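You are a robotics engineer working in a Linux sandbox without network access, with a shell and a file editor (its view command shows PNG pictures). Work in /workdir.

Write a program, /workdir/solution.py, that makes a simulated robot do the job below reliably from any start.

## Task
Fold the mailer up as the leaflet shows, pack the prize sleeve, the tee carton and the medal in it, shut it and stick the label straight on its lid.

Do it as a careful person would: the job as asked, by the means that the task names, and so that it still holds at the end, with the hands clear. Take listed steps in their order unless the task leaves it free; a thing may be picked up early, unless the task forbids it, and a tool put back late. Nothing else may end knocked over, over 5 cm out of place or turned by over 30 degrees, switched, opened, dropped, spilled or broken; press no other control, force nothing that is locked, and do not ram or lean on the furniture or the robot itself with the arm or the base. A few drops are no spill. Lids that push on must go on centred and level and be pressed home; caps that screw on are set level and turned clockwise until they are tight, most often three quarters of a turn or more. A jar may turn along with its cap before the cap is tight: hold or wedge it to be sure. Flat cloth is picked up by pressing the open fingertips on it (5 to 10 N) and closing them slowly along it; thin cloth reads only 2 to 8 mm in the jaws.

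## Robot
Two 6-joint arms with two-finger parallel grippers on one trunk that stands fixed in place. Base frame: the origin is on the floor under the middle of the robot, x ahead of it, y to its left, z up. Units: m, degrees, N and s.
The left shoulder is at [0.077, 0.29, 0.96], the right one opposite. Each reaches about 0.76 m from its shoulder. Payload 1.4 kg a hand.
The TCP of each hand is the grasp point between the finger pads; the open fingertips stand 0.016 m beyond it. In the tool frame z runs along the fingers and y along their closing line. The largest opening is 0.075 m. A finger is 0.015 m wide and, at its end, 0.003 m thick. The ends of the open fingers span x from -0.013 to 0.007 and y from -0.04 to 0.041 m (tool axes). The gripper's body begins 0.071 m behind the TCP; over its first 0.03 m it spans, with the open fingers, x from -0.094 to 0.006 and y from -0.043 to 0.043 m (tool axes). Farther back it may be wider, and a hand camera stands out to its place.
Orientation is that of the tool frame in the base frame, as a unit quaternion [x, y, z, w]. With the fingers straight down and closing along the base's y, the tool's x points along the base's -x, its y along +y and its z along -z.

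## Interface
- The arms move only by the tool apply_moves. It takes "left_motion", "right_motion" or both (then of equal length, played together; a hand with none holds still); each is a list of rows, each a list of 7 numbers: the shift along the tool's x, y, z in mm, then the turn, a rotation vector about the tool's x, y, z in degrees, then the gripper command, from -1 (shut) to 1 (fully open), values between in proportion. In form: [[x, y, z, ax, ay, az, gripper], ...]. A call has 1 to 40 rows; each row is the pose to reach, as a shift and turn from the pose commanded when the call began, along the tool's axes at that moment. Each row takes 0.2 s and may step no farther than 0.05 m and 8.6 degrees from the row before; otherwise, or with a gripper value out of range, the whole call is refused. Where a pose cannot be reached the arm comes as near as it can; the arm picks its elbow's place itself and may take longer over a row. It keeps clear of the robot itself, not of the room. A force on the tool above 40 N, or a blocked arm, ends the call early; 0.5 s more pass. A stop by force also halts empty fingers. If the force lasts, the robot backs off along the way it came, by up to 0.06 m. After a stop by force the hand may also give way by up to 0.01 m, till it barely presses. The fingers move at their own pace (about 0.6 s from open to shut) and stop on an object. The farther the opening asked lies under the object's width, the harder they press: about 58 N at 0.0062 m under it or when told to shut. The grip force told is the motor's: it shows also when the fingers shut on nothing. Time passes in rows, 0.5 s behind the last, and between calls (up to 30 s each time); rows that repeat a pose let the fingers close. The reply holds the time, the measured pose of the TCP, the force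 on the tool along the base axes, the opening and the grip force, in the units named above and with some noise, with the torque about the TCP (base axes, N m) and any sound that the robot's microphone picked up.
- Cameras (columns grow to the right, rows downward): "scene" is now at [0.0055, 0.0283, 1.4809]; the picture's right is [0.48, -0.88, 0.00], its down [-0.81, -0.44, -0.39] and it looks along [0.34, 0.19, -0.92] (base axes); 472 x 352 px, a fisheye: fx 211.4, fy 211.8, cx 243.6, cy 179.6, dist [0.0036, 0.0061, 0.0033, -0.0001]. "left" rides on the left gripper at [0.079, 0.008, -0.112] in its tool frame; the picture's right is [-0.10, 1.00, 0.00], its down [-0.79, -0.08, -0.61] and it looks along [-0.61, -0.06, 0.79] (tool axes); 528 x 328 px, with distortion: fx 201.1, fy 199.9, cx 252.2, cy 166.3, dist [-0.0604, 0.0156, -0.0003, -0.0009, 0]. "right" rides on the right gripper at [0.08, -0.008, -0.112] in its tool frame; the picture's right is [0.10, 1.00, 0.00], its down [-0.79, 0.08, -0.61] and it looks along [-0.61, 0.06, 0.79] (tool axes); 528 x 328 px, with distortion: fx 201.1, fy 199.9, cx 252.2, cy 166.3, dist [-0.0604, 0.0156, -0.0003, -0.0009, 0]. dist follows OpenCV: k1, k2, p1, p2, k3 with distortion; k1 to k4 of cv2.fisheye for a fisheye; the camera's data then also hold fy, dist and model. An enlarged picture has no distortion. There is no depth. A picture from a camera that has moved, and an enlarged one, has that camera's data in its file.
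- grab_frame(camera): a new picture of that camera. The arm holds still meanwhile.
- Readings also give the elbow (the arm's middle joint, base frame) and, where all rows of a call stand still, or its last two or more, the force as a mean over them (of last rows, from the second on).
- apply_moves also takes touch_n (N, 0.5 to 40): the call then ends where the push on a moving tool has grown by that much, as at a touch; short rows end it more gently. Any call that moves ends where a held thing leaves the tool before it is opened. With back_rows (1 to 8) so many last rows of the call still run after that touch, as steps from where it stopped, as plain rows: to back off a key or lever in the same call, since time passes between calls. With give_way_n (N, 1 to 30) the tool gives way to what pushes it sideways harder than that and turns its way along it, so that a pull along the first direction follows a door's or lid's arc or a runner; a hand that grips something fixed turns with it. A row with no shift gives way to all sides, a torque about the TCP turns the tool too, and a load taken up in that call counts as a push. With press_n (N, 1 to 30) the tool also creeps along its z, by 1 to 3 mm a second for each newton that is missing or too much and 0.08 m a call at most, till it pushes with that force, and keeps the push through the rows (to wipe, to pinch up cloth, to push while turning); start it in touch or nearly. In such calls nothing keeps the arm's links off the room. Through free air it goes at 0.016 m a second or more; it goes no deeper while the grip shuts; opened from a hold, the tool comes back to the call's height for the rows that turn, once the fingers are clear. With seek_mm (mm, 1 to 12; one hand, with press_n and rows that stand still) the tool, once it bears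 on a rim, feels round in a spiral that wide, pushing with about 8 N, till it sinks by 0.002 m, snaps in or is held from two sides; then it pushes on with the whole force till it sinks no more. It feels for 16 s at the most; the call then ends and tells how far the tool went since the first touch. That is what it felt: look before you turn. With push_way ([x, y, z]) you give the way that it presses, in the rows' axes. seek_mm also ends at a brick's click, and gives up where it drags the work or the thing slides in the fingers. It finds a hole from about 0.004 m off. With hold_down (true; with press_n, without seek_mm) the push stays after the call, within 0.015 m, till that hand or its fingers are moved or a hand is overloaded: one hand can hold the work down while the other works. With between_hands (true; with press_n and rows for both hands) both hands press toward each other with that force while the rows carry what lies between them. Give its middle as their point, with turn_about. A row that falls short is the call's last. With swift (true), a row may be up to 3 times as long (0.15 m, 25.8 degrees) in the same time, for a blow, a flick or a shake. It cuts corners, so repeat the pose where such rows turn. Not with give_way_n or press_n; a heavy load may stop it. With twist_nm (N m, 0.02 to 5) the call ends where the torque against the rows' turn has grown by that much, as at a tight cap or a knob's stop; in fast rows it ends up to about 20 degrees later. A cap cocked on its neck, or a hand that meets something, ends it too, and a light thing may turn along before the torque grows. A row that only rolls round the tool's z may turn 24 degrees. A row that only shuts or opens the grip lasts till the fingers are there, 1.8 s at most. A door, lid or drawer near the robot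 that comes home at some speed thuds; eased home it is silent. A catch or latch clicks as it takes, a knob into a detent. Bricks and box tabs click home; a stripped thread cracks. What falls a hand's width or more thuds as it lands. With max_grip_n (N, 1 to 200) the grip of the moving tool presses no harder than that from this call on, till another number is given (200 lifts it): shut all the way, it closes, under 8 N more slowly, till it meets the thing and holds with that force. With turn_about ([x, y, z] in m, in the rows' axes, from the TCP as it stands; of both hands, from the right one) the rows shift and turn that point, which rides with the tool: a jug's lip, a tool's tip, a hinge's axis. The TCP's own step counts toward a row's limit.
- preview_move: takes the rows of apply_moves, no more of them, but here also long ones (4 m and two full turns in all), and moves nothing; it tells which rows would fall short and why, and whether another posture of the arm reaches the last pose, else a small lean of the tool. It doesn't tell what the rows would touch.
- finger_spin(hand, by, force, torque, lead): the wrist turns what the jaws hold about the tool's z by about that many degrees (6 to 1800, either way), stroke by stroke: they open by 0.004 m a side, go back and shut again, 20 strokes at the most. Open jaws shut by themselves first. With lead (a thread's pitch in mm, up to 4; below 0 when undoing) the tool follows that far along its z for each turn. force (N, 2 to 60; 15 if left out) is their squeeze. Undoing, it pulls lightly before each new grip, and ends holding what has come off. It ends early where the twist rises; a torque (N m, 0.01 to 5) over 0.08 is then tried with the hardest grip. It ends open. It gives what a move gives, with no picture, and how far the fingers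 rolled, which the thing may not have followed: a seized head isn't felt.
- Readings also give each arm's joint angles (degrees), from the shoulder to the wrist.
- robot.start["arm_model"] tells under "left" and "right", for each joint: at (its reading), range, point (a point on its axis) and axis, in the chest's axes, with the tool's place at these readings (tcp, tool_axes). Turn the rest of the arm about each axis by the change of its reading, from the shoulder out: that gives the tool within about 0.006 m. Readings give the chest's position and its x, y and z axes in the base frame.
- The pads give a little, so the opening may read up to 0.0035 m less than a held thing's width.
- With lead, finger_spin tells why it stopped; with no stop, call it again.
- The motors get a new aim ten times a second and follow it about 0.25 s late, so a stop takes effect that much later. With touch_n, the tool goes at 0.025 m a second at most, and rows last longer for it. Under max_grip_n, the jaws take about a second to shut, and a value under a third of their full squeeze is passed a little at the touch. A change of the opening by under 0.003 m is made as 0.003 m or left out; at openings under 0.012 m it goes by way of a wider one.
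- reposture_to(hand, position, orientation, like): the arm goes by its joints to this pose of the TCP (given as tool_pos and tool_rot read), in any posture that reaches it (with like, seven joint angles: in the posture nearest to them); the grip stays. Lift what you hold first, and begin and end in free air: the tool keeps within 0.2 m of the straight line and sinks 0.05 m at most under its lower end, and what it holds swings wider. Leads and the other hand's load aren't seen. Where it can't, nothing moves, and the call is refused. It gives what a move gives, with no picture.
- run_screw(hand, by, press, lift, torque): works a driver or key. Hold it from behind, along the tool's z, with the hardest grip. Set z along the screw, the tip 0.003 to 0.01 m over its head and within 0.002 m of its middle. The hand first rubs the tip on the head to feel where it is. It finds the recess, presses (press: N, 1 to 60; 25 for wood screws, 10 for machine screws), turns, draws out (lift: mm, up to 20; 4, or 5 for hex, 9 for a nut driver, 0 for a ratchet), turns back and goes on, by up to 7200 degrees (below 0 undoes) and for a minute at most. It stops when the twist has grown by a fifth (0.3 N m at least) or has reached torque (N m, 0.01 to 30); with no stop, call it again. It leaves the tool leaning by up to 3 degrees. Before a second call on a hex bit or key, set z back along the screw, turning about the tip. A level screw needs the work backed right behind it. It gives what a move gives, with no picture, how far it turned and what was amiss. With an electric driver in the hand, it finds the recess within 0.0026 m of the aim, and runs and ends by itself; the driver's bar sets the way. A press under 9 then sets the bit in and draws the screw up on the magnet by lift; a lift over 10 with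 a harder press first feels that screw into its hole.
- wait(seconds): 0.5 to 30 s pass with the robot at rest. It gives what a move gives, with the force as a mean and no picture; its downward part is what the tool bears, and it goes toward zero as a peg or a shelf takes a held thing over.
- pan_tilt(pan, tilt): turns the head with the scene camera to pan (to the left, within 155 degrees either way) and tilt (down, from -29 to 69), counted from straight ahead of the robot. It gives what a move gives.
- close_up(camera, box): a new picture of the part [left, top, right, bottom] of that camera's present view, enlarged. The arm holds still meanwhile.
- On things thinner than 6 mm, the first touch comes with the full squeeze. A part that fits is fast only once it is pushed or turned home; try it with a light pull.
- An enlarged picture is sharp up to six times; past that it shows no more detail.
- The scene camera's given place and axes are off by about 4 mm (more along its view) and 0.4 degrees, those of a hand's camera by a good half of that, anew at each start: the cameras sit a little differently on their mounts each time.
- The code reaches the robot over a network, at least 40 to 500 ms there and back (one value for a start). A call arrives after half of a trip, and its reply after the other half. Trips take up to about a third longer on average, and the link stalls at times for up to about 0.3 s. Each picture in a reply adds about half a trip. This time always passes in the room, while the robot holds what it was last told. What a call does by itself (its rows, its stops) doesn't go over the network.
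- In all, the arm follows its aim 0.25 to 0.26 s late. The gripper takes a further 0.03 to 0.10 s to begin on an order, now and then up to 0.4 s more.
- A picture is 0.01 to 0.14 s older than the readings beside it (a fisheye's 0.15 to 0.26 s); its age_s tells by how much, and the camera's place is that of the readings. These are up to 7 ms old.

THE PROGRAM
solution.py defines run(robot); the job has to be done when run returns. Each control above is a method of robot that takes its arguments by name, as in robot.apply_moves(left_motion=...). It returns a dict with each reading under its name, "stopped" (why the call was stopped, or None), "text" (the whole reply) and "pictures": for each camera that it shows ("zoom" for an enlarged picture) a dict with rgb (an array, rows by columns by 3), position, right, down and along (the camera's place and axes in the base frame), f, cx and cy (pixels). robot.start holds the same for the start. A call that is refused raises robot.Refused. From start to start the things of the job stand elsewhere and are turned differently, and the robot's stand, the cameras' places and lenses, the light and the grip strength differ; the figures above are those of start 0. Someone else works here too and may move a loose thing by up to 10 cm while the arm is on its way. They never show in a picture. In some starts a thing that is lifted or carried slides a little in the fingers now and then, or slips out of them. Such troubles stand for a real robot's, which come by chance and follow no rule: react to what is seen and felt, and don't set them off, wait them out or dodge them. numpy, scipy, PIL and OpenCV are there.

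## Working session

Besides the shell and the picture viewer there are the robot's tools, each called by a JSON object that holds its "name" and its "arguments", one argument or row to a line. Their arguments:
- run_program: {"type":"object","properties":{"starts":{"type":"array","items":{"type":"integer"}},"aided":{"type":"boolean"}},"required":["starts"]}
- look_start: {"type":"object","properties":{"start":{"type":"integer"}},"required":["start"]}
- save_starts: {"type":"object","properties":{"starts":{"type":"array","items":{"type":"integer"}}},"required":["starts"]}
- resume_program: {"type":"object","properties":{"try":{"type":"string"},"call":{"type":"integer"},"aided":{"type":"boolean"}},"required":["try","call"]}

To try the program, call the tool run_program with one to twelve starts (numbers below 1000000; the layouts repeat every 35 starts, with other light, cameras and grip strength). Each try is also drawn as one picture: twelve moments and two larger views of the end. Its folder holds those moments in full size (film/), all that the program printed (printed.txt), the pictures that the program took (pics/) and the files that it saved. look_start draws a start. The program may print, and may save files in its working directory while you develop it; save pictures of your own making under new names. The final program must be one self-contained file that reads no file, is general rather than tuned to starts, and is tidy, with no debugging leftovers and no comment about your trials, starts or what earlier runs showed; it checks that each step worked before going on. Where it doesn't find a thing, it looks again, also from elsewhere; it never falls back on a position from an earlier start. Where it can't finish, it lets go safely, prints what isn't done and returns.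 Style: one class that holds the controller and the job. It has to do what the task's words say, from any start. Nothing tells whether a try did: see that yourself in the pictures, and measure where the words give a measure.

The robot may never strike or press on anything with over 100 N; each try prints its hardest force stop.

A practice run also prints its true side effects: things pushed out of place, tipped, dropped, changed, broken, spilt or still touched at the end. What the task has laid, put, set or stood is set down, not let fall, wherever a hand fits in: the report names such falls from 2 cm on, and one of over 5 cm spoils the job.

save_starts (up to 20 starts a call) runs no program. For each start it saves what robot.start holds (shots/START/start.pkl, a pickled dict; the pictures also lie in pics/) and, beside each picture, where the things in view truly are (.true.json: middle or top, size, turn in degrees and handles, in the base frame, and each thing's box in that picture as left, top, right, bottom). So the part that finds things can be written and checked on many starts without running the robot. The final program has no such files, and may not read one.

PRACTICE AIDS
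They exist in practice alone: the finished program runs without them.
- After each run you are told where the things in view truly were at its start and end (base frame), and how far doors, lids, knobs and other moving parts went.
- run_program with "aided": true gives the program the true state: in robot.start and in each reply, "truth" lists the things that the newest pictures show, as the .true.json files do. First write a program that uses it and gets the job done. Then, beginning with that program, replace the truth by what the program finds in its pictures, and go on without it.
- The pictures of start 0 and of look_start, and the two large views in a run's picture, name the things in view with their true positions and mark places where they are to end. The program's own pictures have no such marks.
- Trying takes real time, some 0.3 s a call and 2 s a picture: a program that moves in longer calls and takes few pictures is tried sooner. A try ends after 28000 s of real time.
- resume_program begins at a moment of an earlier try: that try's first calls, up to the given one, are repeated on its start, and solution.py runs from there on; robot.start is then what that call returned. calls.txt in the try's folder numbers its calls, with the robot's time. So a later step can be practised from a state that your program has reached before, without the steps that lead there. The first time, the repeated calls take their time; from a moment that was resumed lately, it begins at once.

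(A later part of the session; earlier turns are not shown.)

```bash
cd /workdir; cat dev/lib1.py; cat dev/lib2.py
```

```text
np.set_printoptions(precision=1,suppress=True,linewidth=200)
LOG=open('log.txt','w')
def log(*a): print(*a,file=LOG,flush=True)
SHORT={'front wall':'F','back wall':'B','lid':'L','tuck flap':'T'}
for sd in('left','right'):
    for k,v in {'outer wall':'o','wall top':'t','inner wall':'i','front ear':'fe','back ear':'be','lid wing':'w'}.items(): SHORT[sd+' '+k]=sd[0].upper()+v
class Dev(Bot):
    def __init__(s,robot):
        super().__init__(robot); s.cam=None
        s.O=np.array([.384,.056,.74]); s.M=rot('z',-91); s.box()
    def box(s):
        m=s.truth.get('mailer')
        if m: s.O=np.array([*m['centre'][:2],.74]); s.M=rot('z',m['yaw'])
    def err(s,h,q): return basis(h,q,['off','sag','base'])[0]@np.array(WCAL[h])
    def toread(s,h,p,R):
        p2,R2=p,R
        for _ in range(2):
            q=ik(h,p2,R2)
            if q is None: log('NO IK',h,p*1000); return p2,R2
            e=s.err(h,q); p2=p-e[:3]; R2=Rot.from_rotvec(-e[3:]).as_matrix()@R
        if margin(h,p2,R2)<1: log('LIMIT',h,ik(h,p2,R2))
        return p2,R2
    def true(s,h):
        p,R=s.read(h); e=s.err(h,joints(s.last,h)); return p+e[:3],Rot.from_rotvec(e[3:]).as_matrix()@R
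    def W(s,v): return s.O+s.M@np.array(v,float)/1000
    def mv(s,paths,**k):
        """waypoints (point in mailer mm, R in mailer frame, opening mm, tool point mm)"""
        P={}
        for h,l in paths.items():
            P[h]=[]
            for v,R,w,tp in l:
                R=s.M@R; p=s.W(v)-R@np.array(tp)/1000
                P[h].append((*s.toread(h,p,R),None if w is None else w/37.5-1))
        r=s.move(P,**k)
        return r
    def tip(s,h,tp):
        p,R=s.true(h); return s.M.T@(p+R@np.array(tp)/1000-s.O)*1000
    def rep(s,tag,h,tp):
        r=s.last; log(f'[{s.n}] {tag}',h,'tip',s.tip(h,tp),'F',s.M.T@np.array(r.get(h+'_mean force',r[h+'_ft_force'])),'w',round(r[h+'_width']*1000,1),'lag',s.M.T@(s.read(h)[0]-s.cmd[h][0])*1000)
    def see(s,tag,v=(0,0,0),half=40,cam='scene'):
        if cam=='scene':
            if s.cam is None: s.cam=s.frame('scene')
            c=s.zoom('scene',s.cam,s.W(v),half)
        else: c=s.frame(cam)
        T={t['name']:t for t in s.last.get('truth',[])}
        cv2.imwrite(f'v_{s.n:03d}_{tag}.png',c['rgb'][:,:,::-1])
        m=T.get('mailer'); 
        log(f'[{s.n}] see {tag}',None if m is None else (s.M.T@(np.array(m['centre'])-s.O)*1000,m['yaw'],m['tilt']),' '.join(f"{SHORT[n[7:]]}={t['now']:.0f}" for n,t in T.items() if n[7:] in SHORT))
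def tool(z,x):
    z=np.array(z,float); z/=np.linalg.norm(z); x=np.array(x,float); x-=z*(x@z); x/=np.linalg.norm(x); return np.c_[x,np.cross(z,x),z]
def sd(a): return np.sin(np.radians(a))
def cd(a): return np.cos(np.radians(a))
TIP=(0,0,16)
def holddown(b,h,v,R,f=20):
    b.mv({h:[((v[0],v[1],120),R,0,TIP),((v[0],v[1],12),R,0,TIP)]},hold=2)
    b.mv({h:[((v[0],v[1],0),R,0,TIP)]},hold=1,step=0.005)
    r=b.call('apply_moves',**{h+'_motion':[[0,0,0,0,0,0,-1]]*8},press_n=f,push_way=list(map(float,b.cmd[h][1].T@[0,0,-1])),hold_down=True); b.rep('press',h,TIP)
UP=np.array([0,0,1.])
def pinch(b,h,E,out,cam,steps,name,xz=0,f=16,cl=12,dz=-36,want=0.5,lev=-2.3):
    E=np.array([*E,0.]); out=np.array([*out,0.]); cam=np.array([*cam,0.])
    Rf=lambda a: tool(out*sd(a)-UP*cd(a),cam)@rot('y',xz)
    sg=1 if Rf(0)[:,1]@out>0 else -1
    A=lambda w:(0,-sg*w/2,16); B=lambda w:(0,sg*w/2,16)
    b.mv({h:[(E+UP*70,Rf(lev),75,B(75)),(E+UP*15,Rf(lev),75,B(75))]},hold=1)
    a0=E-out*75
    b.mv({h:[(a0+UP*dz,Rf(lev),75,A(75))]},hold=2,step=0.012,turn=1,max_grip_n=200)
    for it in range(5):
        r=b.last; F=(b.M.T@np.array(r[h+'_ft_force']))[2]; t=b.M.T@np.array(r[h+'_wrist_torque']); share=0.5-np.cross(out,UP)@t/(0.075*F)
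        if abs(share-want)<0.2: break
        lev+=np.clip((want-share)*1.7,-1.5,1.5)
        b.mv({h:[(a0+UP*dz,Rf(lev),75,A(75))]},hold=2,turn=1)
    w=75-cl; a0=a0+out*(75-w)/2; z0=b.tip(h,A(75))[2]
    b.mv({h:[(a0+UP*dz,Rf(lev),w,A(w))]},hold=1,step=0.002)
    line=f'xz {xz} f {f} cl {cl} lev {lev:.1f} F {F:.0f} share {share:.2f} zA {z0:.1f}|'
    b.grip[h]=-1; b.call('apply_moves',**{h+'_motion':[[0,0,0,0,0,0,-1]]},max_grip_n=f)
    d0=b.tip(h,B(w))[2]-b.tip(h,A(w))[2]
    for a in steps:
        if a: b.mv({h:[(a0+UP*dz,Rf(lev+a),0,A(w))]},turn=2)
        c=b.frame(h); T={t['name']:t for t in b.last['truth']}; wn=b.last[h+'_width']*1000; cv2.imwrite(f'v_{b.n:03d}_p{a}.png',c['rgb'][:,:,::-1])
        line+=f" a{a} {b.tip(h,B(wn))[2]-b.tip(h,A(wn))[2]-d0:.1f}/{[T.get('mailer '+n,{}).get('now') for n in name]} w{wn:.1f} g{b.last[h+'_finger_force']:.0f} F{b.last[h+'_ft_force'][2]:.0f};"
        if wn<40: break
    log(line)
    b.mv({h:[(a0+UP*dz,Rf(lev+a),75,A(75))]},hold=1)
    b.mv({h:[(a0+UP*30-out*25,Rf(a),75,A(75)),(a0+UP*110-out*40,Rf(a/2),75,A(75))]},hold=1); b.see('off',cam=h); b.box()
SGN={'right':1,'left':-1}; OTHER={'right':'left','left':'right'}; KP=np.array([80,80,80,10,10,10.])
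def ori(az=0,fwd=0,side=0,yaw=0):
    """own-side orientation: camera azimuth, tip pointing away by fwd, pointing across by side"""
    return rot('z',yaw)@rot('x',fwd)@rot('y',side)@tool((0,0,-1),(cd(az),sd(az),0))
def FP(w): return (0,w/2,16)
def FM(w): return (0,-w/2,16)
def dn(f): return (0,0,-f)
class D2(Dev):
    dz={'left':0,'right':0}
    def err(s,h,q):
        e=super().err(h,q); e[2]+=s.dz[h]/1000; return e
    def box(s):
        m=s.truth.get('mailer')
        if m: s.O=np.array([*m['centre'][:2],.74]); s.M=rot('z',m['yaw'])
    def aim(s,h,v,R,w,tp,F=None):
        g=SGN[h]; S=np.array([g,1,1.]); T=np.array([1,g,1.]); R=s.M@(S[:,None]*R*T[None]); tp=R@(np.array(tp)*T)/1000
        p,R=s.toread(h,s.W(np.array(v)*S)-tp,R)
        if F is not None and ik(h,p,R) is not None:
            q=ik(h,p,R); _,_,Ps,As=fk(h,q,True); p,R=fk(h,q+np.degrees(np.cross(As,p+tp-Ps)@(s.M@(np.array(F)*S))/KP))
        return p,R,None if w is None else w/37.5-1
    def m(s,h,*l,**k): return s.m2({h:l},**k)
    def m2(s,paths,**k):
        k.setdefault('turn',8.4); return s.move({h:[s.aim(h,*x) for x in l] for h,l in paths.items()},**k)
    def servo(s,h,v,R,w,tp,n=4,tol=1.5,gain=1.0,cap=45,**k):
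        """push on until the readings show the tool point at v"""
        p,Rt,g=s.aim(h,v,R,w,tp); qt=ik(h,p,Rt)
        for i in range(n):
            if np.linalg.norm(s.at(h,tp)-v)<tol: break
            pn,Rn=fk(h,ik(h,*s.cmd[h])+gain*(qt-ik(h,*s.read(h))))
            if np.linalg.norm(pn-p)>cap/1000: break
            s.go(h,pn,Rn,step=0.012,**k)
    def load(s,h,tp=TIP):
        q=ik(h,*s.read(h)); p,R,Ps,As=fk(h,q,True); J=np.cross(As,p+R@(np.array(tp)*[1,SGN[h],1])/1000-Ps); t=KP*np.radians(ik(h,*s.cmd[h])-q); W=1/np.array([4,8,8,1,1,1.])
        return s.M.T@np.linalg.lstsq(J*W[:,None],t*W,rcond=None)[0]*[SGN[h],1,1]
    def at(s,h,tp=TIP): return s.tip(h,np.array(tp)*[1,SGN[h],1])*[SGN[h],1,1]
    def F(s,h): return s.M.T@np.array(s.last[h+'_ft_force'])*[SGN[h],1,1]
    def Tq(s,h): return s.M.T@np.array(s.last[h+'_wrist_torque'])*[1,SGN[h],SGN[h]]
    def w(s,h): return s.last[h+'_width']*1000
    def say(s,tag,h,tp=TIP): log(f'[{s.n}] {tag} {h[0]} at',s.at(h,tp),'F',s.F(h),'load',s.load(h,tp),'w',round(s.w(h),1))
    def ang(s,names,cam='scene',tag=None,v=(0,0,20),half=30):
        if cam=='scene':
            if s.cam is None: s.cam=s.frame('scene')
            c=s.zoom('scene',s.cam,s.W(v),half)
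        else: c=s.frame(cam)
        if tag: cv2.imwrite(f'v_{s.n:03d}_{tag}.png',c['rgb'][:,:,::-1])
        T={SHORT.get(t['name'][7:]):t.get('now') for t in s.last.get('truth',[])}
        return ' '.join(f'{n}={T.get(n)}' for n in names.split() if n in T)
    def look(s,tag=None,cam='scene',v=(0,0,20),half=45):
        a=s.ang(' '.join(SHORT.values()),cam,tag,v,half); m=s.truth.get('mailer'); log(f'[{s.n}] look {tag}',a,'| box',s.M.T@(np.array(m['centre'])-s.O)*1000,m['yaw'],m['tilt'])
    def park(s,*hs):
        P={}
        for h in hs:
            p,R=s.cmd[h]; g=SGN[h]
            P[h]=[(np.r_[p[:2],max(p[2],0.87)],R,None),(np.array([0.28,-0.34*g,0.97]),rot('z',g*35)@DOWN,None)]
        s.move(P,step=0.045,turn=8.4)
    def drag(s,h,v,X,Y,yaw,R=None):
        R=ori(-30,5,10) if R is None else R; v=np.array([*v,2.7])
        s.m(h,(v+UP*60,R,60,TIP),(v+UP*8,R,60,TIP),step=0.04); v[2]=0; s.m(h,(v,R,60,TIP),(v,R,60,TIP,dn(3)),(v,R,60,TIP,dn(9)),step=0.008)
        O0,y0=s.O.copy(),np.degrees(np.arctan2(s.M[1,0],s.M[0,0])); P=[]
        for u in np.linspace(0,1,6)[1:]:
            s.O=O0+(np.array([X,Y,.74])-O0)*u; s.M=rot('z',y0+(yaw-y0)*u); d=s.M.T@(np.array([X,Y,.74])-O0); d*=3.5/(np.linalg.norm(d)+1e-4)
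            P.append(s.aim(h,v,R,60,TIP,(d[0]*SGN[h],d[1],-9)))
        s.move({h:P},step=0.012,hold=1); s.m(h,(v+UP*10,R,60,TIP),(v+UP*70,R,60,TIP))
    def hold(s,h,xy,R,f=15,w=0,z=2.7):
        s.m(h,((*xy,70),R,w,TIP),((*xy,z+8),R,w,TIP),step=0.045); s.m(h,((*xy,z-3),R,w,TIP),((*xy,z-3),R,w,TIP,dn(3)),step=0.006); s.m(h,((*xy,z-3),R,w,TIP,dn(f)),step=0.02)
def pinch(b,h,E,out,lean,tops,F=18,sq=11,cl=10,tag=None,names='F B L Lbe Rbe Lw Rw Ri Li Rt Lt Ro Lo Rfe Lfe'):
    """E: landing point of the outer finger, out: direction from the inner to the outer finger"""
    out=np.array([*out,0.]); ax=np.cross(out,UP); cam=np.array([1.,0,0]) if abs(out[1])>.5 else np.array([0,-1.,0])
    R0=tool(-UP,cam)@rot('y',-lean); R=lambda a:rot(ax,a)@R0; A,B=(FM,FP) if R0[:,1]@out>0 else (FP,FM); lev=-2.0; E=np.array([*E,0.])
    b.m(h,(E+UP*50,R(lev),75,B(75)),(E+UP*10,R(lev),75,B(75)),step=0.045,max_grip_n=200)
    mid=E-out*37.5-UP; b.m(h,(mid,R(lev),75,TIP),(mid,R(lev),75,TIP,dn(3)),step=0.005)
    b.m(h,(mid,R(lev),75,TIP,dn(F)),step=0.015,hold=1)
    w=75-cl; b.m(h,(mid,R(lev),w,TIP,dn(F)),hold=1)
    b.grip[h]=-1; b.call('apply_moves',**{h+'_motion':[[0,0,0,0,0,0,-1]]},max_grip_n=sq)
    w=b.w(h); a0=b.at(h,A(w)); a0[2]=0; w0=w
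    for a in tops:
        b.m(h,(a0,R(lev+a),0,A(w),dn(F)),turn=2 if a<15 else 3); w=b.w(h)
        if tag: log(f'[{b.n}]  a',a,b.ang(names,h,f'{tag}{a}'),f'w {w:.1f}',b.at(h,A(w)),b.at(h,B(w)))
        if w<w0-8-a*.3: log('slipped'); break
    return a0,lambda a:R(lev+a),A
def unpinch(b,h,a0,R,A,a):
    b.m(h,(a0,R(a),75,A(75),dn(12)),hold=1); b.m(h,(a0,R(a),75,A(75)),(a0+UP*60,R(a/2),75,A(75)),max_grip_n=200)
def lift(b,h,dz=70):
    p=b.at(h); R=b.M.T@b.true(h)[1]; g=SGN[h]; R=np.array([g,1,1.])[:,None]*R*np.array([1,g,1.])[None]
    b.m(h,(p,R,None,TIP),(p+UP*dz,R,None,TIP),step=0.03)
X1=np.array([1.,0,0]); Y1=np.array([0,1.,0])
def wallf(s,th):
    """hinge point, radial, inner normal of front (s=-1) or back (s=1) wall"""
    return np.array([0,49.*s,1.4]),np.array([0,s*cd(th),sd(th)]),np.array([0,-s*sd(th),cd(th)])
def wallgrip(th,x,r,lean):
    o,rr,n=wallf(-1,th); return o+X1*x+rr*r,ori(0,90-th,lean)
def eargrip(s,th,ph,e,r,psi,cam):
    o,rr,n=wallf(s,th); ee=X1*cd(ph)+n*sd(ph)
    return o+X1*80+rr*r+ee*e,tool(-(ee*cd(psi)+rr*sd(psi)),cam*(ee*sd(psi)-rr*cd(psi)))
def chain3(a,b,c,r):
    d=lambda t:np.array([cd(t),0,sd(t)]); return np.array([83.3,0,1.4])+57*d(a)+6.9*d(a+b)+r*d(a+b+c)
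def seq(a,b,st): 
    a,b=np.array(a,float),np.array(b,float); n=int(np.max(np.abs(b-a))/st)+1; return [a+(b-a)*(i+1)/n for i in range(n)]
def carry(b,h,v,R,X,Y,yaw,f=1):
    O0,y0=b.O.copy(),np.degrees(np.arctan2(b.M[1,0],b.M[0,0])); P=[]
    for u in np.linspace(0,1,6)[1:]:
        b.O=O0+(np.array([X,Y,.74])-O0)*u; b.M=rot('z',y0+(yaw-y0)*u); P.append(b.aim(h,v,R,0,TIP,dn(f)))
    b.move({h:P},step=0.012,turn=4,hold=2)
```

View /workdir/t.png

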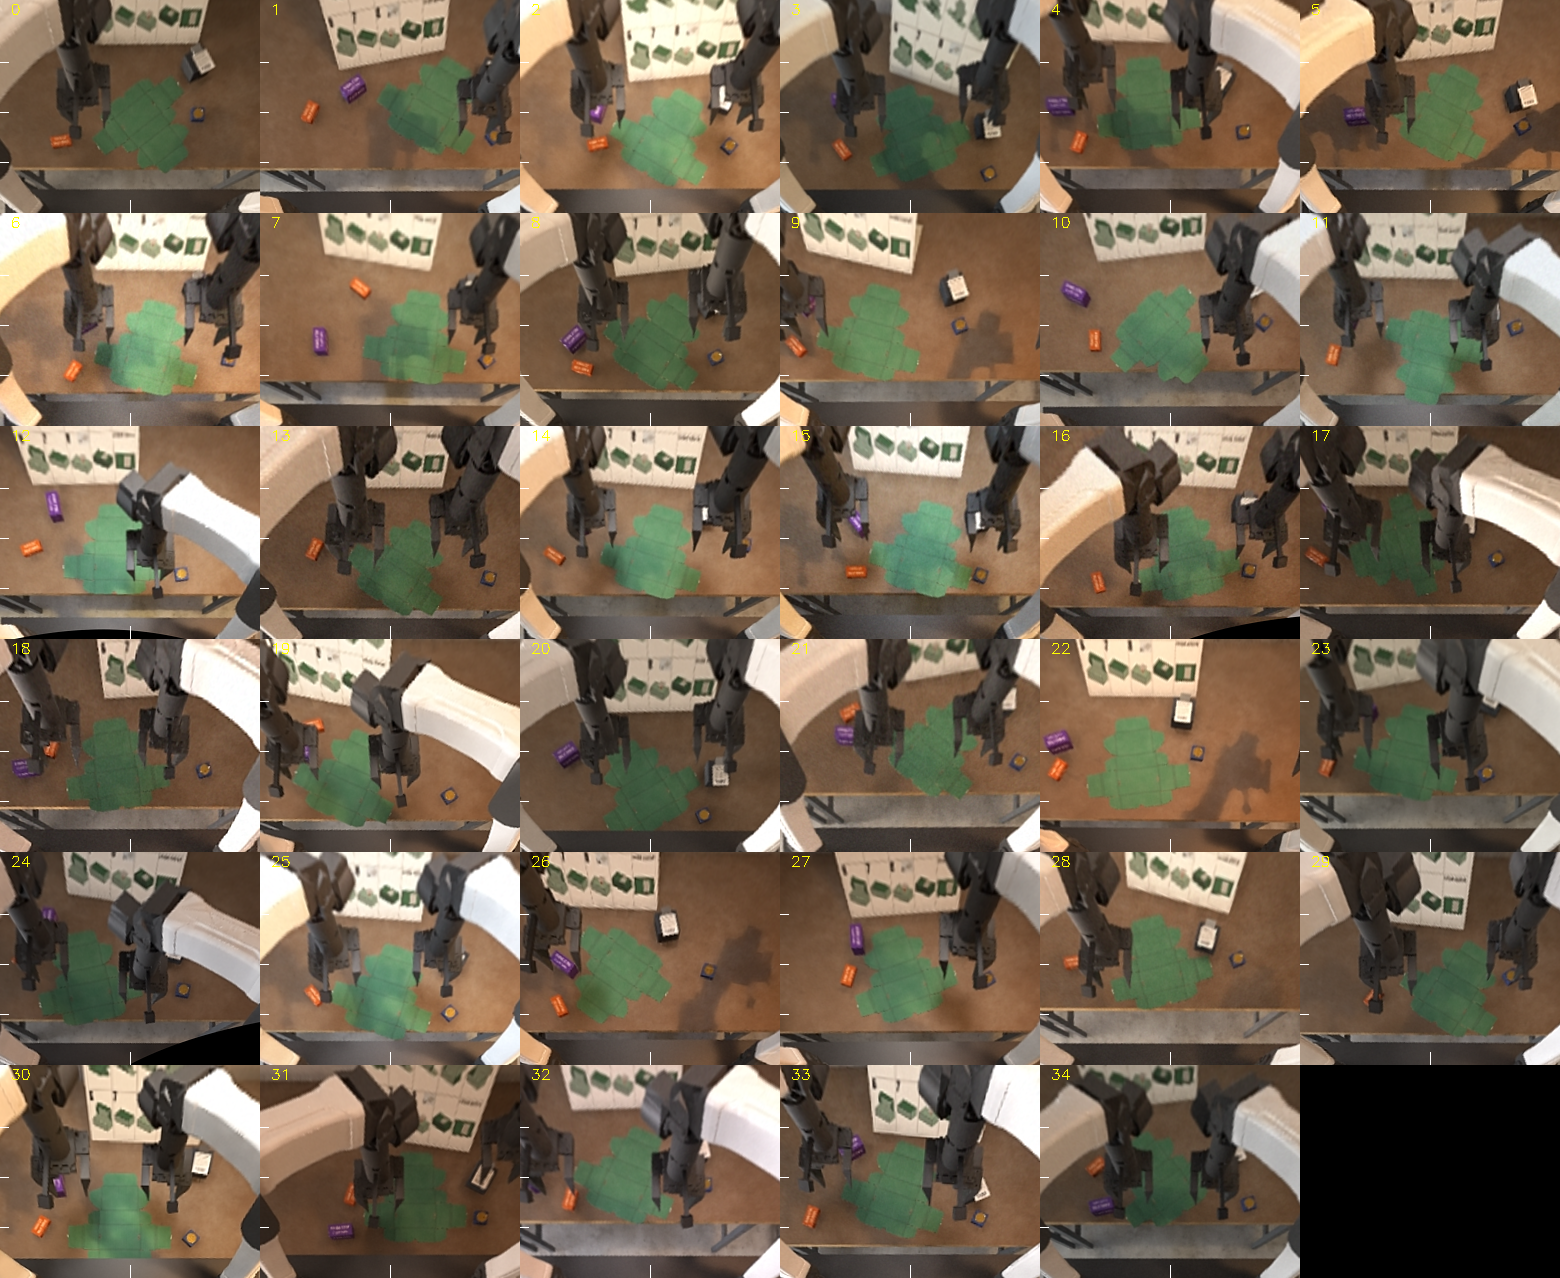

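```bash
cd /workdir; for e in e26 e27 e28 e29 e31; do echo "## $e"; cat dev/$e.py; done; cat dev/ks.py; cat dev/dry.py; cat dev/cal12.py | cut -c1-400
```

```text
## e26
def run(robot):
    b=D2(robot); h='left'; b.dz={'left':0,'right':-3}
    b.call('pan_tilt',pan=0,tilt=60); b.park(h,'right')
    b.drag(h,(40,-10),0.465,0.07,-55,ori(-30,10,15)); b.look('drag',h); b.box()
    for tops in((3,10,18,23),(4,12,18,24),(4,14,22,28)):
        a0,Rp,A=pinch(b,h,(45,-111),(0,-1),20,tops,F=20,sq=15,cl=8,tag='p',names='F')
        unpinch(b,h,a0,Rp,A,tops[-1]); b.look(None,h); b.box()
    R=lambda th,ln=10:ori(0,90-th,ln); B=FP(40); x=40
    arc=lambda a,r:(x,-49-r*cd(a),1.4+r*sd(a))
    b.m(h,((x,-125,60),R(45),40,B),((x,-118,12),R(31),40,B)); b.m(h,((x,-112,3),R(31),40,B),((x,-86,3),R(31),40,B),step=0.007,hold=1); b.say('under',h,B); log(b.ang('F',h,'under'))
    b.m(h,(arc(31,36),R(31),0,TIP),step=0.008,hold=2); b.say('grip',h); b.look('grip',h)
    if b.w(h)<0.1: return
    def rotate(a0,a1,r,f=5,ln=10):
        b.m(h,*[(arc(a,r),R(a,ln),0,TIP,dn(f)) for a in np.linspace(a0,a1,int(abs(a1-a0)/6)+2)[1:]],hold=2)
        b.say(f'rot{a1}',h); log('   Tq',b.Tq(h)*100,b.ang('F B',h,f'r{a1}'))
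    rotate(31,45,36,3); rotate(45,65,36,4); rotate(65,33,36,0)
    b.m(h,(arc(33,36),R(33),12,TIP),hold=1); b.look('rest',h); b.box()
    b.m(h,(arc(33,24),R(33),12,TIP),(arc(33,24),R(33),0,TIP),hold=2)
    if b.w(h)<0.1: return
    rotate(33,60,24); rotate(60,95,24,7,ln=15); rotate(95,120,24,8,ln=22); rotate(120,140,24,8,ln=30); b.call('wait',seconds=20); log(b.ang('F',h),b.Tq(h)*100); rotate(140,120,24,6,22); rotate(120,80,24,2,15)
    b.m(h,(arc(80,24),R(80,15),30,TIP),hold=1); b.look('rest',h); b.call('wait',seconds=20); b.look('rest',h)
    b.m(h,(arc(80,90),R(80,15),30,TIP)); b.look('end')
## e27
def run(robot):
    b=D2(robot); h='left'; b.dz={'left':0,'right':-3}
    for i in range(2):
        b.drag(h,(20,-10),0.495,0.08,-68,ori(-30,15,15)); b.look('drag',h); b.box()
        if b.O[0]>0.468: break
    R=lambda th,ln=5:ori(0,90-th,ln); B=FP(40); x=40
    arc=lambda a,r:(x,-49-r*cd(a),1.4+r*sd(a))
    b.m(h,((x,-125,60),R(45),40,B),((x,-118,12),R(32),40,B)); b.m(h,((x,-112,3),R(32),40,B),((x,-86,3),R(32),40,B),step=0.007,hold=1); b.say('under',h,B); log(b.ang('F',h,'under'))
    b.m(h,(arc(32,36),R(32),0,TIP),step=0.008,hold=2); b.say('grip',h); b.look('grip',h)
    if not 0.1<b.w(h)<5: return
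    def rotate(a0,a1,r,f=5,ln=5):
        b.m(h,*[(arc(a,r),R(a,ln),0,TIP,dn(f)) for a in np.linspace(a0,a1,int(abs(a1-a0)/6)+2)[1:]],hold=2)
        b.say(f'rot{a1}',h); log('   Tq',b.Tq(h)*100,b.ang('F B',h,f'r{a1}'))
    rotate(32,45,36,3); rotate(45,65,36,4); rotate(65,34,36,0)
    b.m(h,(arc(34,36),R(34),12,TIP),hold=1); b.look('rest',h); b.box()
    b.m(h,(arc(34,24),R(34),12,TIP),(arc(34,24),R(34),0,TIP),hold=2)
    if not 0.1<b.w(h)<5: return
    rotate(34,60,24); rotate(60,95,24,7,ln=15); 
    b.O=np.array([.42,.07,.74]); b.M=rot('z',-55)
    b.m(h,(arc(95,24),R(95,15),0,TIP,dn(5)),step=0.01,turn=3,hold=2); b.look('moved',h)
    rotate(95,120,24,8,ln=22); rotate(120,145,24,8,ln=30); b.call('wait',seconds=20); log(b.ang('F',h),b.Tq(h)*100); rotate(145,120,24,6,22); rotate(120,80,24,2,15)
    b.m(h,(arc(80,24),R(80,15),30,TIP),hold=1); b.look('rest',h); b.call('wait',seconds=20); b.look('rest',h)
    b.m(h,(arc(80,90),R(80,15),30,TIP)); b.look('end')
## e28
def run(robot):
    b=D2(robot); h,o='left','right'; b.dz={'left':0,'right':-3}
    th=82; v,R=wallgrip(th,40,32,15); b.m(h,(v+UP*50,R,40,TIP),(v,R,40,TIP),(v,R,0,TIP),hold=2,max_grip_n=200); b.say('grip',h)
    carry(b,h,v,R,0.41,0.03,-90,0); b.m(h,(v,R,40,TIP),(v+UP*60,R,40,TIP)); b.look('carried',h); b.box()
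    b.hold(o,(115,0),ori(0,0,30),12,w=50)
    G=lambda ph,r=33:eargrip(-1,th,ph,27,r,90,-1)
    v,R=G(0); R0=G(20)[1]; b.m(h,(v+UP*60,R0,40,TIP),(v,R0,40,TIP),hold=1); b.look('ear0',h); b.m(h,(*G(20),0,TIP),hold=2); b.say('grip',h)
    for a0,a1 in((20,90),(90,150)):
        b.m(h,*[(*G(a),0,TIP,dn(1)) for a in seq(a0,a1,8)],hold=2); b.say('ear',h); log(b.Tq(h)*100); b.look(f'ear{a1}',h)
    b.call('wait',seconds=5); b.m(h,*[(*G(a),0,TIP) for a in seq(150,85,8)],(*G(85),20,TIP),(*G(85,100),20,TIP)); b.look('earrest',h); b.look('sc'); b.box()
    for tops in((3,10,20,30),(4,14,24,32)):
        a0,Rp,A=pinch(b,h,(206,-25),(1,0),10,tops,F=17,sq=11,cl=8,tag='p',names='Li Lt Lo')
        unpinch(b,h,a0,Rp,A,tops[-1]); b.look(None,h); b.box()
    R=lambda t:rot('y',90-t)@ori(-90,np.clip((t-50)*.3,0,20),0); B=FM(40)
    b.m(h,((225,-20,60),R(45),40,B),((215,-20,12),R(35),40,B)); b.m(h,((208,-20,3),R(35),40,B),((180,-20,3),R(35),40,B),step=0.007,hold=1); b.say('under',h,B); b.look('under',h)
    b.m(h,(chain3(0,8,27,33)-Y1*20,R(35),0,TIP),step=0.008,hold=2); b.say('grip',h); b.look('grip',h)
    if not 0.1<b.w(h)<5: return
    K=[(0,8,27),(30,15,30),(60,15,30),(75,15,25)]
    for k0,k1 in zip(K,K[1:]):
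        b.m(h,*[(chain3(*k,33)-Y1*20,R(k.sum()),0,TIP) for k in seq(k0,k1,6)],hold=2); b.say('side',h); log(b.Tq(h)*100); b.look(f's{k1[0]}',h)
    b.look('sc')
    b.m(h,*[(chain3(*k,33)-Y1*20,R(k.sum()),0,TIP) for k in seq(K[-1],(35,8,20),6)]); k=(35,8,20)
    b.m(h,(chain3(*k,33)-Y1*20,R(63),40,TIP),(chain3(*k,90)-Y1*20,R(63),40,TIP)); b.look('rest',h); b.look('sc')
## e29
def run(robot):
    b=D2(robot); h,o='left','right'; b.dz={'left':0,'right':-3}
    lift(b,o,20); b.hold(o,(115,0),ori(0,0,30),15,w=50); b.look(); b.box()
    def wp(k):
        a,t,c,ln,w,f=k; T=a+t+c; n=np.array([-sd(T),0,cd(T)]); off=np.interp(T,[120,200],[5,1.5])
        return chain3(a,t,c,33)-n*off,rot('y',ln)@ori(-90,15,0),w,FP(w),n*f
    K=[(20,1,17,45,52,0),(35,1,17,45,52,0),(60,5,20,35,52,1.3),(88,10,25,28,52,1.8),(90,30,35,26,52,2.8),(90,45,45,24,50,3),(90,58,58,18,42,3),(90,70,70,10,32,2)]
    v,R,w,tp,_=wp(K[0]); b.m(h,(v+[40,0,50],R,w,tp),(v+[25,0,10],R,w,tp),(v,R,w,tp),hold=1)
    for k0,k1 in zip(K,K[1:]):
        b.m(h,*[wp(k) for k in seq(k0,k1,8)],hold=2); log('want',wp(k1)[0]); b.say('roll',h,FP(b.w(h))); b.look(f's{sum(k1[:3])}',h)
    R=rot('y',0)@ori(-90,15,0); b.m(h,((73,0,28),R,24,TIP),hold=1); b.look('w24',h)
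    b.m(h,((78,0,27),R,0,TIP),hold=6,max_grip_n=25); b.say('shut',h); b.look('shut',h); b.look('sc')
    b.m(h,((76,0,27),R,30,TIP),hold=2); b.look('open',h); b.m(h,((76,0,100),R,30,TIP)); b.look('up',h); b.park(h); b.look('sc')
## e31
def run(robot):
    b=D2(robot); h,o='left','right'; b.dz={'left':0,'right':-3}
    b.look(); b.box()
    R=lambda ln:rot('y',ln)@ori(-90,15,0)
    def ow(a,r): return np.array([83.3+r*cd(a)+1.4*sd(a),0,1.4+r*sd(a)-1.4*cd(a)])
    def wp(k):
        a,r,ln,w,f,fz=k; return ow(a,r),R(ln),w,FM(w),(-f*sd(a),0,f*cd(a)-fz)
    K=[(40,45,60,48,0,0),(65,45,48,48,1.5,0),(90,45,35,46,2.6,0),(90,34,15,42,2.6,2),(90,22,5,30,2.6,3),(90,13,0,22,2,3)]
    v,Rr,w,tp,_=wp(K[0]); b.m(h,(v+[40,0,60],Rr,w,tp),(v+[25,0,5],Rr,w,tp),(v,Rr,w,tp),hold=1,max_grip_n=200)
    for k0,k1 in zip(K,K[1:]):
        b.m(h,*[wp(k) for k in seq(k0,k1,8)],hold=2); b.say('roll',h,FM(b.w(h))); b.look(None,h)
    b.m(h,((79,0,14),R(0),0,TIP,dn(4)),hold=5,max_grip_n=22); b.say('shut',h); b.look('shut',h)
    for be in (7,14,21,28):
        L=45; w=(9+L*sd(be))/cd(be); C=np.array([85,0,58.]); 
        b.m(h,(C,R(-be),0,(0,-w/2,16-L),dn(8)),turn=2,hold=3); b.say('lean',h,FP(b.w(h))); log(b.Tq(h)*100); b.look(f'l{be}',h)
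    b.m(h,(C,R(-be),55,(0,-w/2,16-L)),hold=2); b.look('open',h); b.m(h,((70,0,100),R(0),55,TIP)); b.look('up',h); b.park(h); b.look('sc')
import os,sys; os.chdir('/tmp')
for f in('lib0','kin2','cal12','lib1','lib2'): exec(open(f'/workdir/dev/{f}.py').read())
def feas(h,X,Y,yaw,v,R,tp):
    g=SGN[h]; S=np.array([g,1,1.]); T=np.array([1,g,1.]); M=rot('z',yaw); R=M@(S[:,None]*R*T[None]); p=np.array([X,Y,.74])+M@(np.array(v)*S)/1000-R@(np.array(tp)*T)/1000
    q=ik(h,p,R)
    if q is None: return -99
    m=min(margin(h,p,R),162-q[2]); _,_,Ps,_=fk(h,q,True); u=np.linspace(0,1,6)[:,None]
    S=np.vstack([Ps[2]+(Ps[3]-Ps[2])*u,Ps[3]+(Ps[4]-Ps[3])*u,Ps[4]+R[:,2]*0.09*u])
    bd=np.linalg.norm(np.maximum(np.stack([S[:,0],abs(S[:,1])-.08,S[:,2]-.82],-1),0),axis=-1).min()
    return min(m,(bd-0.205)*400)
# dry run of solution.py against a stub robot: reports joint margins and refusals
import os,sys,pickle,numpy as np
from scipy.spatial.transform import Rotation as Rot
src=open('/workdir/solution.py').read(); st=pickle.load(open(f'/workdir/shots/{sys.argv[1] if len(sys.argv)>1 else 12}/start.pkl','rb'))
os.chdir('/tmp'); G={}; exec(src,G)
class R:
    class Refused(Exception): pass
    def __init__(s): s.start=st; s.s=dict(st); s.s['truth']=[dict(name='mailer',centre=[*map(float,sys.argv[2:4]),.741],yaw=float(sys.argv[4]),tilt=0)] if len(sys.argv)>2 else []; s.start=s.s; s.s['text']=''; s.s['stopped']=None; s.n=0; s.t=0
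    def apply_moves(s,**k):
        s.n+=1; s.s=dict(s.s); worst=[]
        for h in('left','right'):
            rows=k.get(h+'_motion')
            if not rows: continue
            p=np.array(s.s[h+'_tool_pos']); R0=Rot.from_quat(s.s[h+'_tool_rot']); m=99; bd=9
            for r in rows:
                p1=p+R0.apply(r[:3])/1000; R1=R0*Rot.from_rotvec(np.radians(r[3:6])); mm=G['margin'](h,p1,R1.as_matrix()); q=G['ik'](h,p1,R1.as_matrix())
                if q is not None: mm=min(mm,162-q[2])
                if q is not None:
                    _,_,Ps,_=G['fk'](h,q,True); u=np.linspace(0,1,6)[:,None]; S=np.vstack([Ps[2]+(Ps[3]-Ps[2])*u,Ps[3]+(Ps[4]-Ps[3])*u,Ps[4]+R1.as_matrix()[:,2]*0.09*u])
                    bd=min(bd,np.linalg.norm(np.maximum(np.stack([S[:,0],abs(S[:,1])-.08,S[:,2]-.82],-1),0),axis=-1).min())
                if mm<m: m,qq=mm,q
            if bd<0.21: print('call',s.n,h,'body',round(bd,3))
            if m<6: print('call',s.n,h,'margin',round(m,1),qq)
            s.s[h+'_tool_pos']=list(p1); s.s[h+'_tool_rot']=list(R1.as_quat()); s.s[h+"_width"]=max((r[6]+1)*0.0375,0.001)
            if q is not None: s.s[h+'_joint angles']=[q[0],q[1],0,*q[2:]]
            s.s[h+'_ft_force']=[0,0,17.]; s.s[h+'_wrist_torque']=[0,0,0.]; n=len(rows)
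        s.t+=n*0.2+0.7
        return s.s
    def other(s,**k):
        s.n+=1; s.t+=0.4; r=dict(s.s); r['pictures']={**st['pictures'],'zoom':st['pictures']['scene']}; return r
    def __getattr__(s,n): return s.other
r=R(); G['run'](r); print('calls',r.n,'time',round(r.t))
def gtorque(h,q):
    p,R,Ps,As=fk(h,q,True)
    com=[None,(Ps[1]+Ps[2])/2,(Ps[2]+Ps[3])/2,(Ps[3]+Ps[4])/2,Ps[4]+R[:,2]*0.01,Ps[4]+R[:,2]*0.07]; m=[0,1.2,0.9,0.45,0.4,0.7]
    t=np.zeros(6)
    for i in range(6):
        for j in range(max(i,1),6): t[i]+=As[i]@np.cross(com[j]-Ps[i],[0,0,-9.81*m[j]])
    return t
def basis(h,q,names):
    p,R,Ps,As=fk(h,q,True); J=np.vstack([np.cross(As,p-Ps).T,As.T]); cols=[];pri=[]
    if 'off' in names:
        cols+=list(J.T); pri+=[np.radians(2)]*6
    if 'sag' in names:
        t=gtorque(h,q)
        for i,sg in zip((1,2,3,4),(.001,.002,.02,.02)): cols.append(J[:,i]*t[i]); pri.append(sg)
    if 'play' in names:
        t=gtorque(h,q)
        for i in (3,4): cols.append(J[:,i]*np.tanh(t[i]/0.05)); pri.append(0.005)
    if 'base' in names:
        for a in np.eye(3): cols.append(np.r_[a,0,0,0]); pri.append(.003)
        for a in np.eye(3)[:2]: cols.append(np.r_[np.cross(a,p-Ps[1]),a]); pri.append(.005)
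    if 'len' in names:
        for i in (1,2): d=Ps[i+1]-Ps[i]; cols.append(np.r_[d/np.linalg.norm(d),0,0,0]); pri.append(.002)
    if 'gain' in names:
        for i in range(6): cols.append(J[:,i]*np.radians(q[i]-[30,40,80,50,80,0][i])); pri.append(.01)
    if 'cam' in names:
        cp=p+R@[.08,0,-.112]
        for a in R.T: cols.append(np.r_[a,0,0,0]); pri.append(.003)
        for a in R.T: cols.append(np.r_[np.cross(a,p-cp),a]); pri.append(.005)
    return np.array(cols).T,np.array(pri)
WCAL={'left': [0.01134133806787936, 0.01076245052563916, -0.007935061008142813, -0.021468285724781266, 0.012410802683368872, 0.01908278670516701, -5.351554908353691e-05, 0.0024117804218543202, 0.0004128598138133607, 0.010737683652652577, -0.0017182363103674279, 0.0032809403456624305, -0.0020916734212379317, -0.006200102409983441, -0.0065969335388803545], 'right': [-0.02225533236565147, -0.01318823
```

```bash
cd /workdir; cat dev/pnp.py; cat dev/fitarm2.py; cat dev/cam.py; ls runs | tail -5; ls runs/044*
```

```text
import sys; sys.path.insert(0,'dev')
from cam import *
exec(open('dev/lib0.py').read()); exec(open('dev/kin2.py').read())
from scipy.optimize import least_squares
HALF=[(10.5,-106),(80,-106),(80,-104),(99.5,-102.5),(124,-88),(124,-55.5),None,(126,-50.3),(140.3,-50.3),(140.3,-46.3),(201,-43.3),(201,-10),None,(201,10),(201,43.3),(140.3,46.3),(140.3,50.3),(126,50.3),None,(124,55.5),(124,88),(99.5,102.5),(88,103.4),None,(90,115),(103,126),(119,148),(119,177),(72,194),(72,200.6),(66.5,200.6),(66.5,228),(64.5,238),(59.5,245),(52,250),(43,251.5),(0,251.5)]
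def outline(st=5.):
    P=[];N=[]
    for a,b in zip(HALF,HALF[1:]):
        if a is None or b is None: continue
        a,b=np.array(a),np.array(b); L=np.linalg.norm(b-a)
        if L<8: continue
        t=(b-a)/L; n=max(1,int(round((L-4)/st)))
        for u in (np.arange(n)+.5)/n*(L-4)+2:
            for s in (1,-1): P.append((a+t*u)*[s,1]); N.append(np.array([t[1],-t[0]])*[s,1])
    return np.c_[np.array(P)/1000,np.zeros(len(P))],np.c_[N,np.zeros(len(P))]
OP,ON=outline()
def green(rgb):
    f=cv2.GaussianBlur(rgb.astype(np.float32),(0,0),0.6); return (f[...,1]-f[...,0])/(f[...,1]+f[...,0]+8)
def samp(im,u): return cv2.remap(im,u[...,0].astype(np.float32),u[...,1].astype(np.float32),cv2.INTER_LINEAR,borderValue=np.nan)
def moved(c,x):
    c=dict(c); R=Rot.from_rotvec(x[:3]).as_matrix()
    for k in('right','down','along'): c[k]=R@c[k]
    c['position']=c['position']+x[3:6]; return c
def edges(c,G,P,N,rng):
    u=proj(c,P); n=proj(c,P+N*1e-3)-u; T=np.cross([0,0,1],N); t=proj(c,P+T*1e-3)-u; t/=np.linalg.norm(t,axis=1,keepdims=True)
    n-=t*(n*t).sum(1,keepdims=True); n/=np.linalg.norm(n,axis=1,keepdims=True)
    o=np.arange(-rng-4,rng+4.01,0.5); S=samp(G,u[:,None]+n[:,None]*o[None,:,None])
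    ins=(S[:,:-16]+S[:,2:-14]+S[:,4:-12])/3; out=(S[:,12:-4]+S[:,14:-2]+S[:,16:])/3
    d=S[:,6:-10]-S[:,10:-6]; d=np.where((ins>0.04)&(out<-0.045),d,0); d=np.nan_to_num(d)
    oo=o[8:-8]; k=np.argmax(d*np.exp(-0.5*(oo/(rng))**2),1); i=np.arange(len(P)); ok=(d[i,k]>0.05)&((P-c['position'])@c['along']>0.02)
    w=np.where(np.abs(oo[None]-oo[k][:,None])<=1.6,np.maximum(d-0.4*d[i,k][:,None],0),0); off=(w*oo).sum(1)/(w.sum(1)+1e-9)
    return ok,u+n*off[:,None],n
def pnp(c,P,N):
    G=green(c['rgb']); x=np.zeros(6)
    best=-1
    for a in np.arange(-8,8.1,1):
      for b in np.arange(-8,8.1,1):
        for r in (-5,-2.5,0,2.5,5):
            y=np.r_[np.radians(a*c['right']+b*c['down']+r*c['along']),0,0,0]; cc=moved(c,y)
            ii=samp(G,proj(cc,P-N*0.006)[None])[0]; oo=samp(G,proj(cc,P+N*0.006)[None])[0]
            sc=((ii>0.04)&(oo<-0.045)).sum()
            if sc>best: best,x=sc,y
    for rng in (10,6,4,3,2,2):
        ok,q,n=edges(moved(c,x),G,P,N,rng)
        f=lambda y:np.r_[((proj(moved(c,y),P[ok])-q[ok])*n[ok]).sum(1),y[3:]/0.03]
        r=least_squares(f,x,loss='cauchy',f_scale=max(0.4,rng/5)); x=r.x
    res=r.fun[:-3]
    return x,ok,q,n,res
if __name__=='__main__':
  np.set_printoptions(precision=2,suppress=True,linewidth=200)
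  for s in (12,14,18):
    log,T=pickle.load(open(f'runs/007_start{s}/calib.pkl','rb')); m=T['mailer']; R=rot('z',m['yaw']); O=np.array([*m['centre'][:2],0.7427])
    P=OP@R.T+O; N=ON@R.T; out=[]; ims=[]
    for h,c,r,cmd in log:
        x,ok,q,n,res=pnp(c,P,N); out.append((h,c,r,cmd,x,ok,q,n))
        if h!='scene':
            p=np.array(r[h+'_tool_pos']); Rr=Rot.from_quat(r[h+'_tool_rot']).as_matrix(); dR=Rot.from_rotvec(x[:3]).as_matrix()
            pt=c['position']+x[3:]+dR@(p-c['position'])
            if s==12: print(h,ok.sum(),f'{np.median(abs(res)):.2f}','rot(tool)',np.degrees(Rr.T@x[:3]),'tcp err',(pt-p)*1000,'lag',(p-cmd[0])*1000)
        else: print(h,ok.sum(),np.median(abs(res)),np.degrees(x[:3]),x[3:]*1000)
        im=c['rgb'][:,:,::-1].copy()
        for u,k in zip(proj(moved(c,x),P),ok):
            if abs(u).max()<1e4: cv2.circle(im,(int(u[0]+.5),int(u[1]+.5)),1,(0,0,255) if k else (255,0,0),-1)
        ims.append(im)
    pickle.dump((out,T),open(f'dev/pnp{s}.pkl','wb'))
    if s==12: cv2.imwrite('t.png',np.vstack([np.hstack(ims[i:i+3]) for i in (1,4,17)]))
import sys; sys.path.insert(0,'dev')
from fitarm import *
def basis(h,q,names):
    p,R,Ps,As=fk(h,q,True); J=np.vstack([np.cross(As,p-Ps).T,As.T]); cols=[];pri=[]
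    if 'off' in names:
        cols+=list(J.T); pri+=[np.radians(2)]*6
    if 'sag' in names:
        t=gtorque(h,q)
        for i,sg in zip((1,2,3,4),(.001,.002,.02,.02)): cols.append(J[:,i]*t[i]); pri.append(sg)
    if 'play' in names:
        t=gtorque(h,q)
        for i in (3,4): cols.append(J[:,i]*np.tanh(t[i]/0.05)); pri.append(0.005)
    if 'base' in names:
        for a in np.eye(3): cols.append(np.r_[a,0,0,0]); pri.append(.003)
        for a in np.eye(3)[:2]: cols.append(np.r_[np.cross(a,p-Ps[1]),a]); pri.append(.005)
    if 'len' in names:
        for i in (1,2): d=Ps[i+1]-Ps[i]; cols.append(np.r_[d/np.linalg.norm(d),0,0,0]); pri.append(.002)
    if 'gain' in names:
        for i in range(6): cols.append(J[:,i]*np.radians(q[i]-[30,40,80,50,80,0][i])); pri.append(.01)
    if 'cam' in names:
        cp=p+R@[.08,0,-.112]
        for a in R.T: cols.append(np.r_[a,0,0,0]); pri.append(.003)
        for a in R.T: cols.append(np.r_[np.cross(a,p-cp),a]); pri.append(.005)
    return np.array(cols).T,np.array(pri)
def data(s):
    out,T=pickle.load(open(f'dev/pnp{s}.pkl','rb')); m=T['mailer']; R=rot('z',m['yaw']); O=np.array([*m['centre'][:2],0.7427]); P=OP@R.T+O
    D={'left':[],'right':[]}
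    for h,c,r,cmd,x,ok,q,n in out:
        if h=='scene' or ok.sum()<100: continue
        p=np.array(r[h+'_tool_pos']); dR=Rot.from_rotvec(x[:3]).as_matrix(); pt=c['position']+x[3:]+dR@(p-c['position'])
        f=lambda y:((proj(moved(c,np.r_[y[3:],y[:3]+p-c['position']-Rot.from_rotvec(y[3:]).as_matrix()@(p-c['position'])]),P[ok])-q[ok])*n[ok]).sum(1)
        y=np.r_[pt-p,x[:3]]; f0=f(y); J=np.array([(f(y+e*1e-5)-f0)/1e-5 for e in np.eye(6)]).T
        C=np.linalg.inv(J.T@J)*0.5**2+np.diag([.0003]*3+[.001]*3)**2
        D[h].append((joints(r,h),y,C))
    return D
def fit(h,D,names):
    A=0;b=0
    for q,y,C in D:
        B,pri=basis(h,q,names); W=np.linalg.inv(C); A=A+B.T@W@B; b=b+B.T@W@y
    return np.linalg.solve(A+np.diag(pri**-2.),b)
if __name__=='__main__':
  DD={s:data(s) for s in (12,14,18)}
  for names in (['off','cam'],['off','cam','sag'],['off','cam','sag','base'],['off','cam','sag','base','len'],['off','cam','sag','base','play'],['off','cam','sag','base','gain'],['off','cam','sag','base','gain','play','len']):
    E=[]
    for s in DD:
      for h,D in DD[s].items():
        if len(D)<8: continue
        for i,(q,y,C) in enumerate(D):
            w=fit(h,D[:i]+D[i+1:],names); E.append(y-basis(h,q,names)[0]@w)
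        if len(names)==4: w=fit(h,D,names); print('   ',s,h,np.degrees(w[:6]),(w[6:]*1000).round(1))
    E=np.array(E); print(names,'LOO mm',E[:,:3].std(0)*1000,'deg',np.degrees(E[:,3:].std(0)))
import numpy as np, json, cv2
def load(f):
    c=json.load(open(f[:-4]+'.json')); c={k:(np.array(v) if isinstance(v,list) else v) for k,v in c.items()}
    c['rgb']=cv2.imread(f)[:,:,::-1].copy(); return c
def proj(c,P):
    d=np.asarray(P)-c['position']; x,y,z=d@c['right'],d@c['down'],d@c['along']
    if c.get('model')=='fisheye':
        r=np.hypot(x,y)+1e-12; th=np.arctan2(r,z); k=c['dist']; t=th*(1+k[0]*th**2+k[1]*th**4+k[2]*th**6+k[3]*th**8); x,y=t*x/r,t*y/r
    else:
        x,y=x/z,y/z
        if 'dist' in c:
            k=c['dist']; r2=x*x+y*y; f=1+k[0]*r2+k[1]*r2*r2
            x,y=x*f+2*k[2]*x*y+k[3]*(r2+2*x*x),y*f+k[2]*(r2+2*y*y)+2*k[3]*x*y
    return np.stack([c['cx']+c['f']*x,c['cy']+c.get('fy',c['f'])*y],-1)
def ortho(c,O,ex,ey,xr,yr,res):
    xs=np.arange(xr[0],xr[1],res); ys=np.arange(yr[1],yr[0],-res)
    X,Y=np.meshgrid(xs,ys); P=O+X[...,None]*ex/1000+Y[...,None]*ey/1000
    u=proj(c,P).astype(np.float32)
    return cv2.remap(c['rgb'],u[...,0],u[...,1],cv2.INTER_CUBIC)
def grid(im,xr,yr,res,st=10):
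    im=im.copy(); ov=im.copy()
    for x in range(int(np.ceil(xr[0]/st))*st,int(xr[1]),st):
        u=int(round((x-xr[0])/res)); cv2.line(ov,(u,0),(u,im.shape[0]),(255,255,255) if x%50 else (255,0,0),1)
    for y in range(int(np.ceil(yr[0]/st))*st,int(yr[1]),st):
        v=int(round((yr[1]-y)/res)); cv2.line(ov,(0,v),(im.shape[1],v),(255,255,255) if y%50 else (255,0,0),1)
    im=cv2.addWeighted(im,0.75,ov,0.25,0)
    for x in range(int(np.ceil(xr[0]/st))*st,int(xr[1]),st*2): cv2.putText(im,str(x),(int((x-xr[0])/res)-8,12),0,0.38,(255,255,0),1)
    for y in range(int(np.ceil(yr[0]/st))*st,int(yr[1]),st*2): cv2.putText(im,str(y),(0,int((yr[1]-y)/res)+4),0,0.38,(255,255,0),1)
    return im
040_start12
041_start12
042_start12
043_start12
044_start12
calls.txt
film
film.png
log.txt
pics
printed.txt
solution.py
v_015_shut.png
v_017_l7.png
v_019_l14.png
v_021_l21.png
v_023_l28.png
v_025_open.png
v_027_up.png
v_029_sc.png
```

```bash
cd /workdir; python3 dev/mont.py t.png 3 520 runs/044_start12/v_015_shut.png runs/044_start12/v_027_up.png runs/044_start12/v_029_sc.png runs/041_start12/v_*earrest.png runs/041_start12/v_*ear0.png runs/041_start12/v_*ear150.png; cat dev/mont.py; grep -n "" runs/041_start12/calls.txt | sed -n '100,112p' | cut -c1-150
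```

```text
import sys,cv2,glob,numpy as np,os
# usage: mont.py out cols size files...
out,cols,size=sys.argv[1],int(sys.argv[2]),int(sys.argv[3]); fs=sys.argv[4:]
ims=[]
for f in fs:
    im=cv2.imread(f); k=size/im.shape[1]; im=cv2.resize(im,None,fx=k,fy=k,interpolation=cv2.INTER_AREA if k<1 else cv2.INTER_CUBIC)
    cv2.putText(im,os.path.basename(f)[:-4],(3,14),0,0.5,(0,255,255),1); ims.append(im)
rows=[]
for i in range(0,len(ims),cols):
    g=ims[i:i+cols]; H=max(x.shape[0] for x in g)
    g=[np.pad(x,((0,H-x.shape[0]),(0,size-x.shape[1]),(0,0))) for x in g]
    while len(g)<cols: g.append(g[0]*0)
    rows.append(np.hstack(g))
cv2.imwrite(out,np.vstack(rows))
100:100 174.2 s apply_moves
101:101 174.4 s grab_frame
102:102 174.7 s close_up
103:103 177.5 s apply_moves
104:104 180.5 s apply_moves
105:105 182.2 s apply_moves
106:106 182.3 s grab_frame
107:107 185.1 s apply_moves
108:108 186.8 s apply_moves
109:109 187.8 s apply_moves
110:110 193.3 s apply_moves
111:111 193.5 s grab_frame
112:112 194.8 s apply_moves
```

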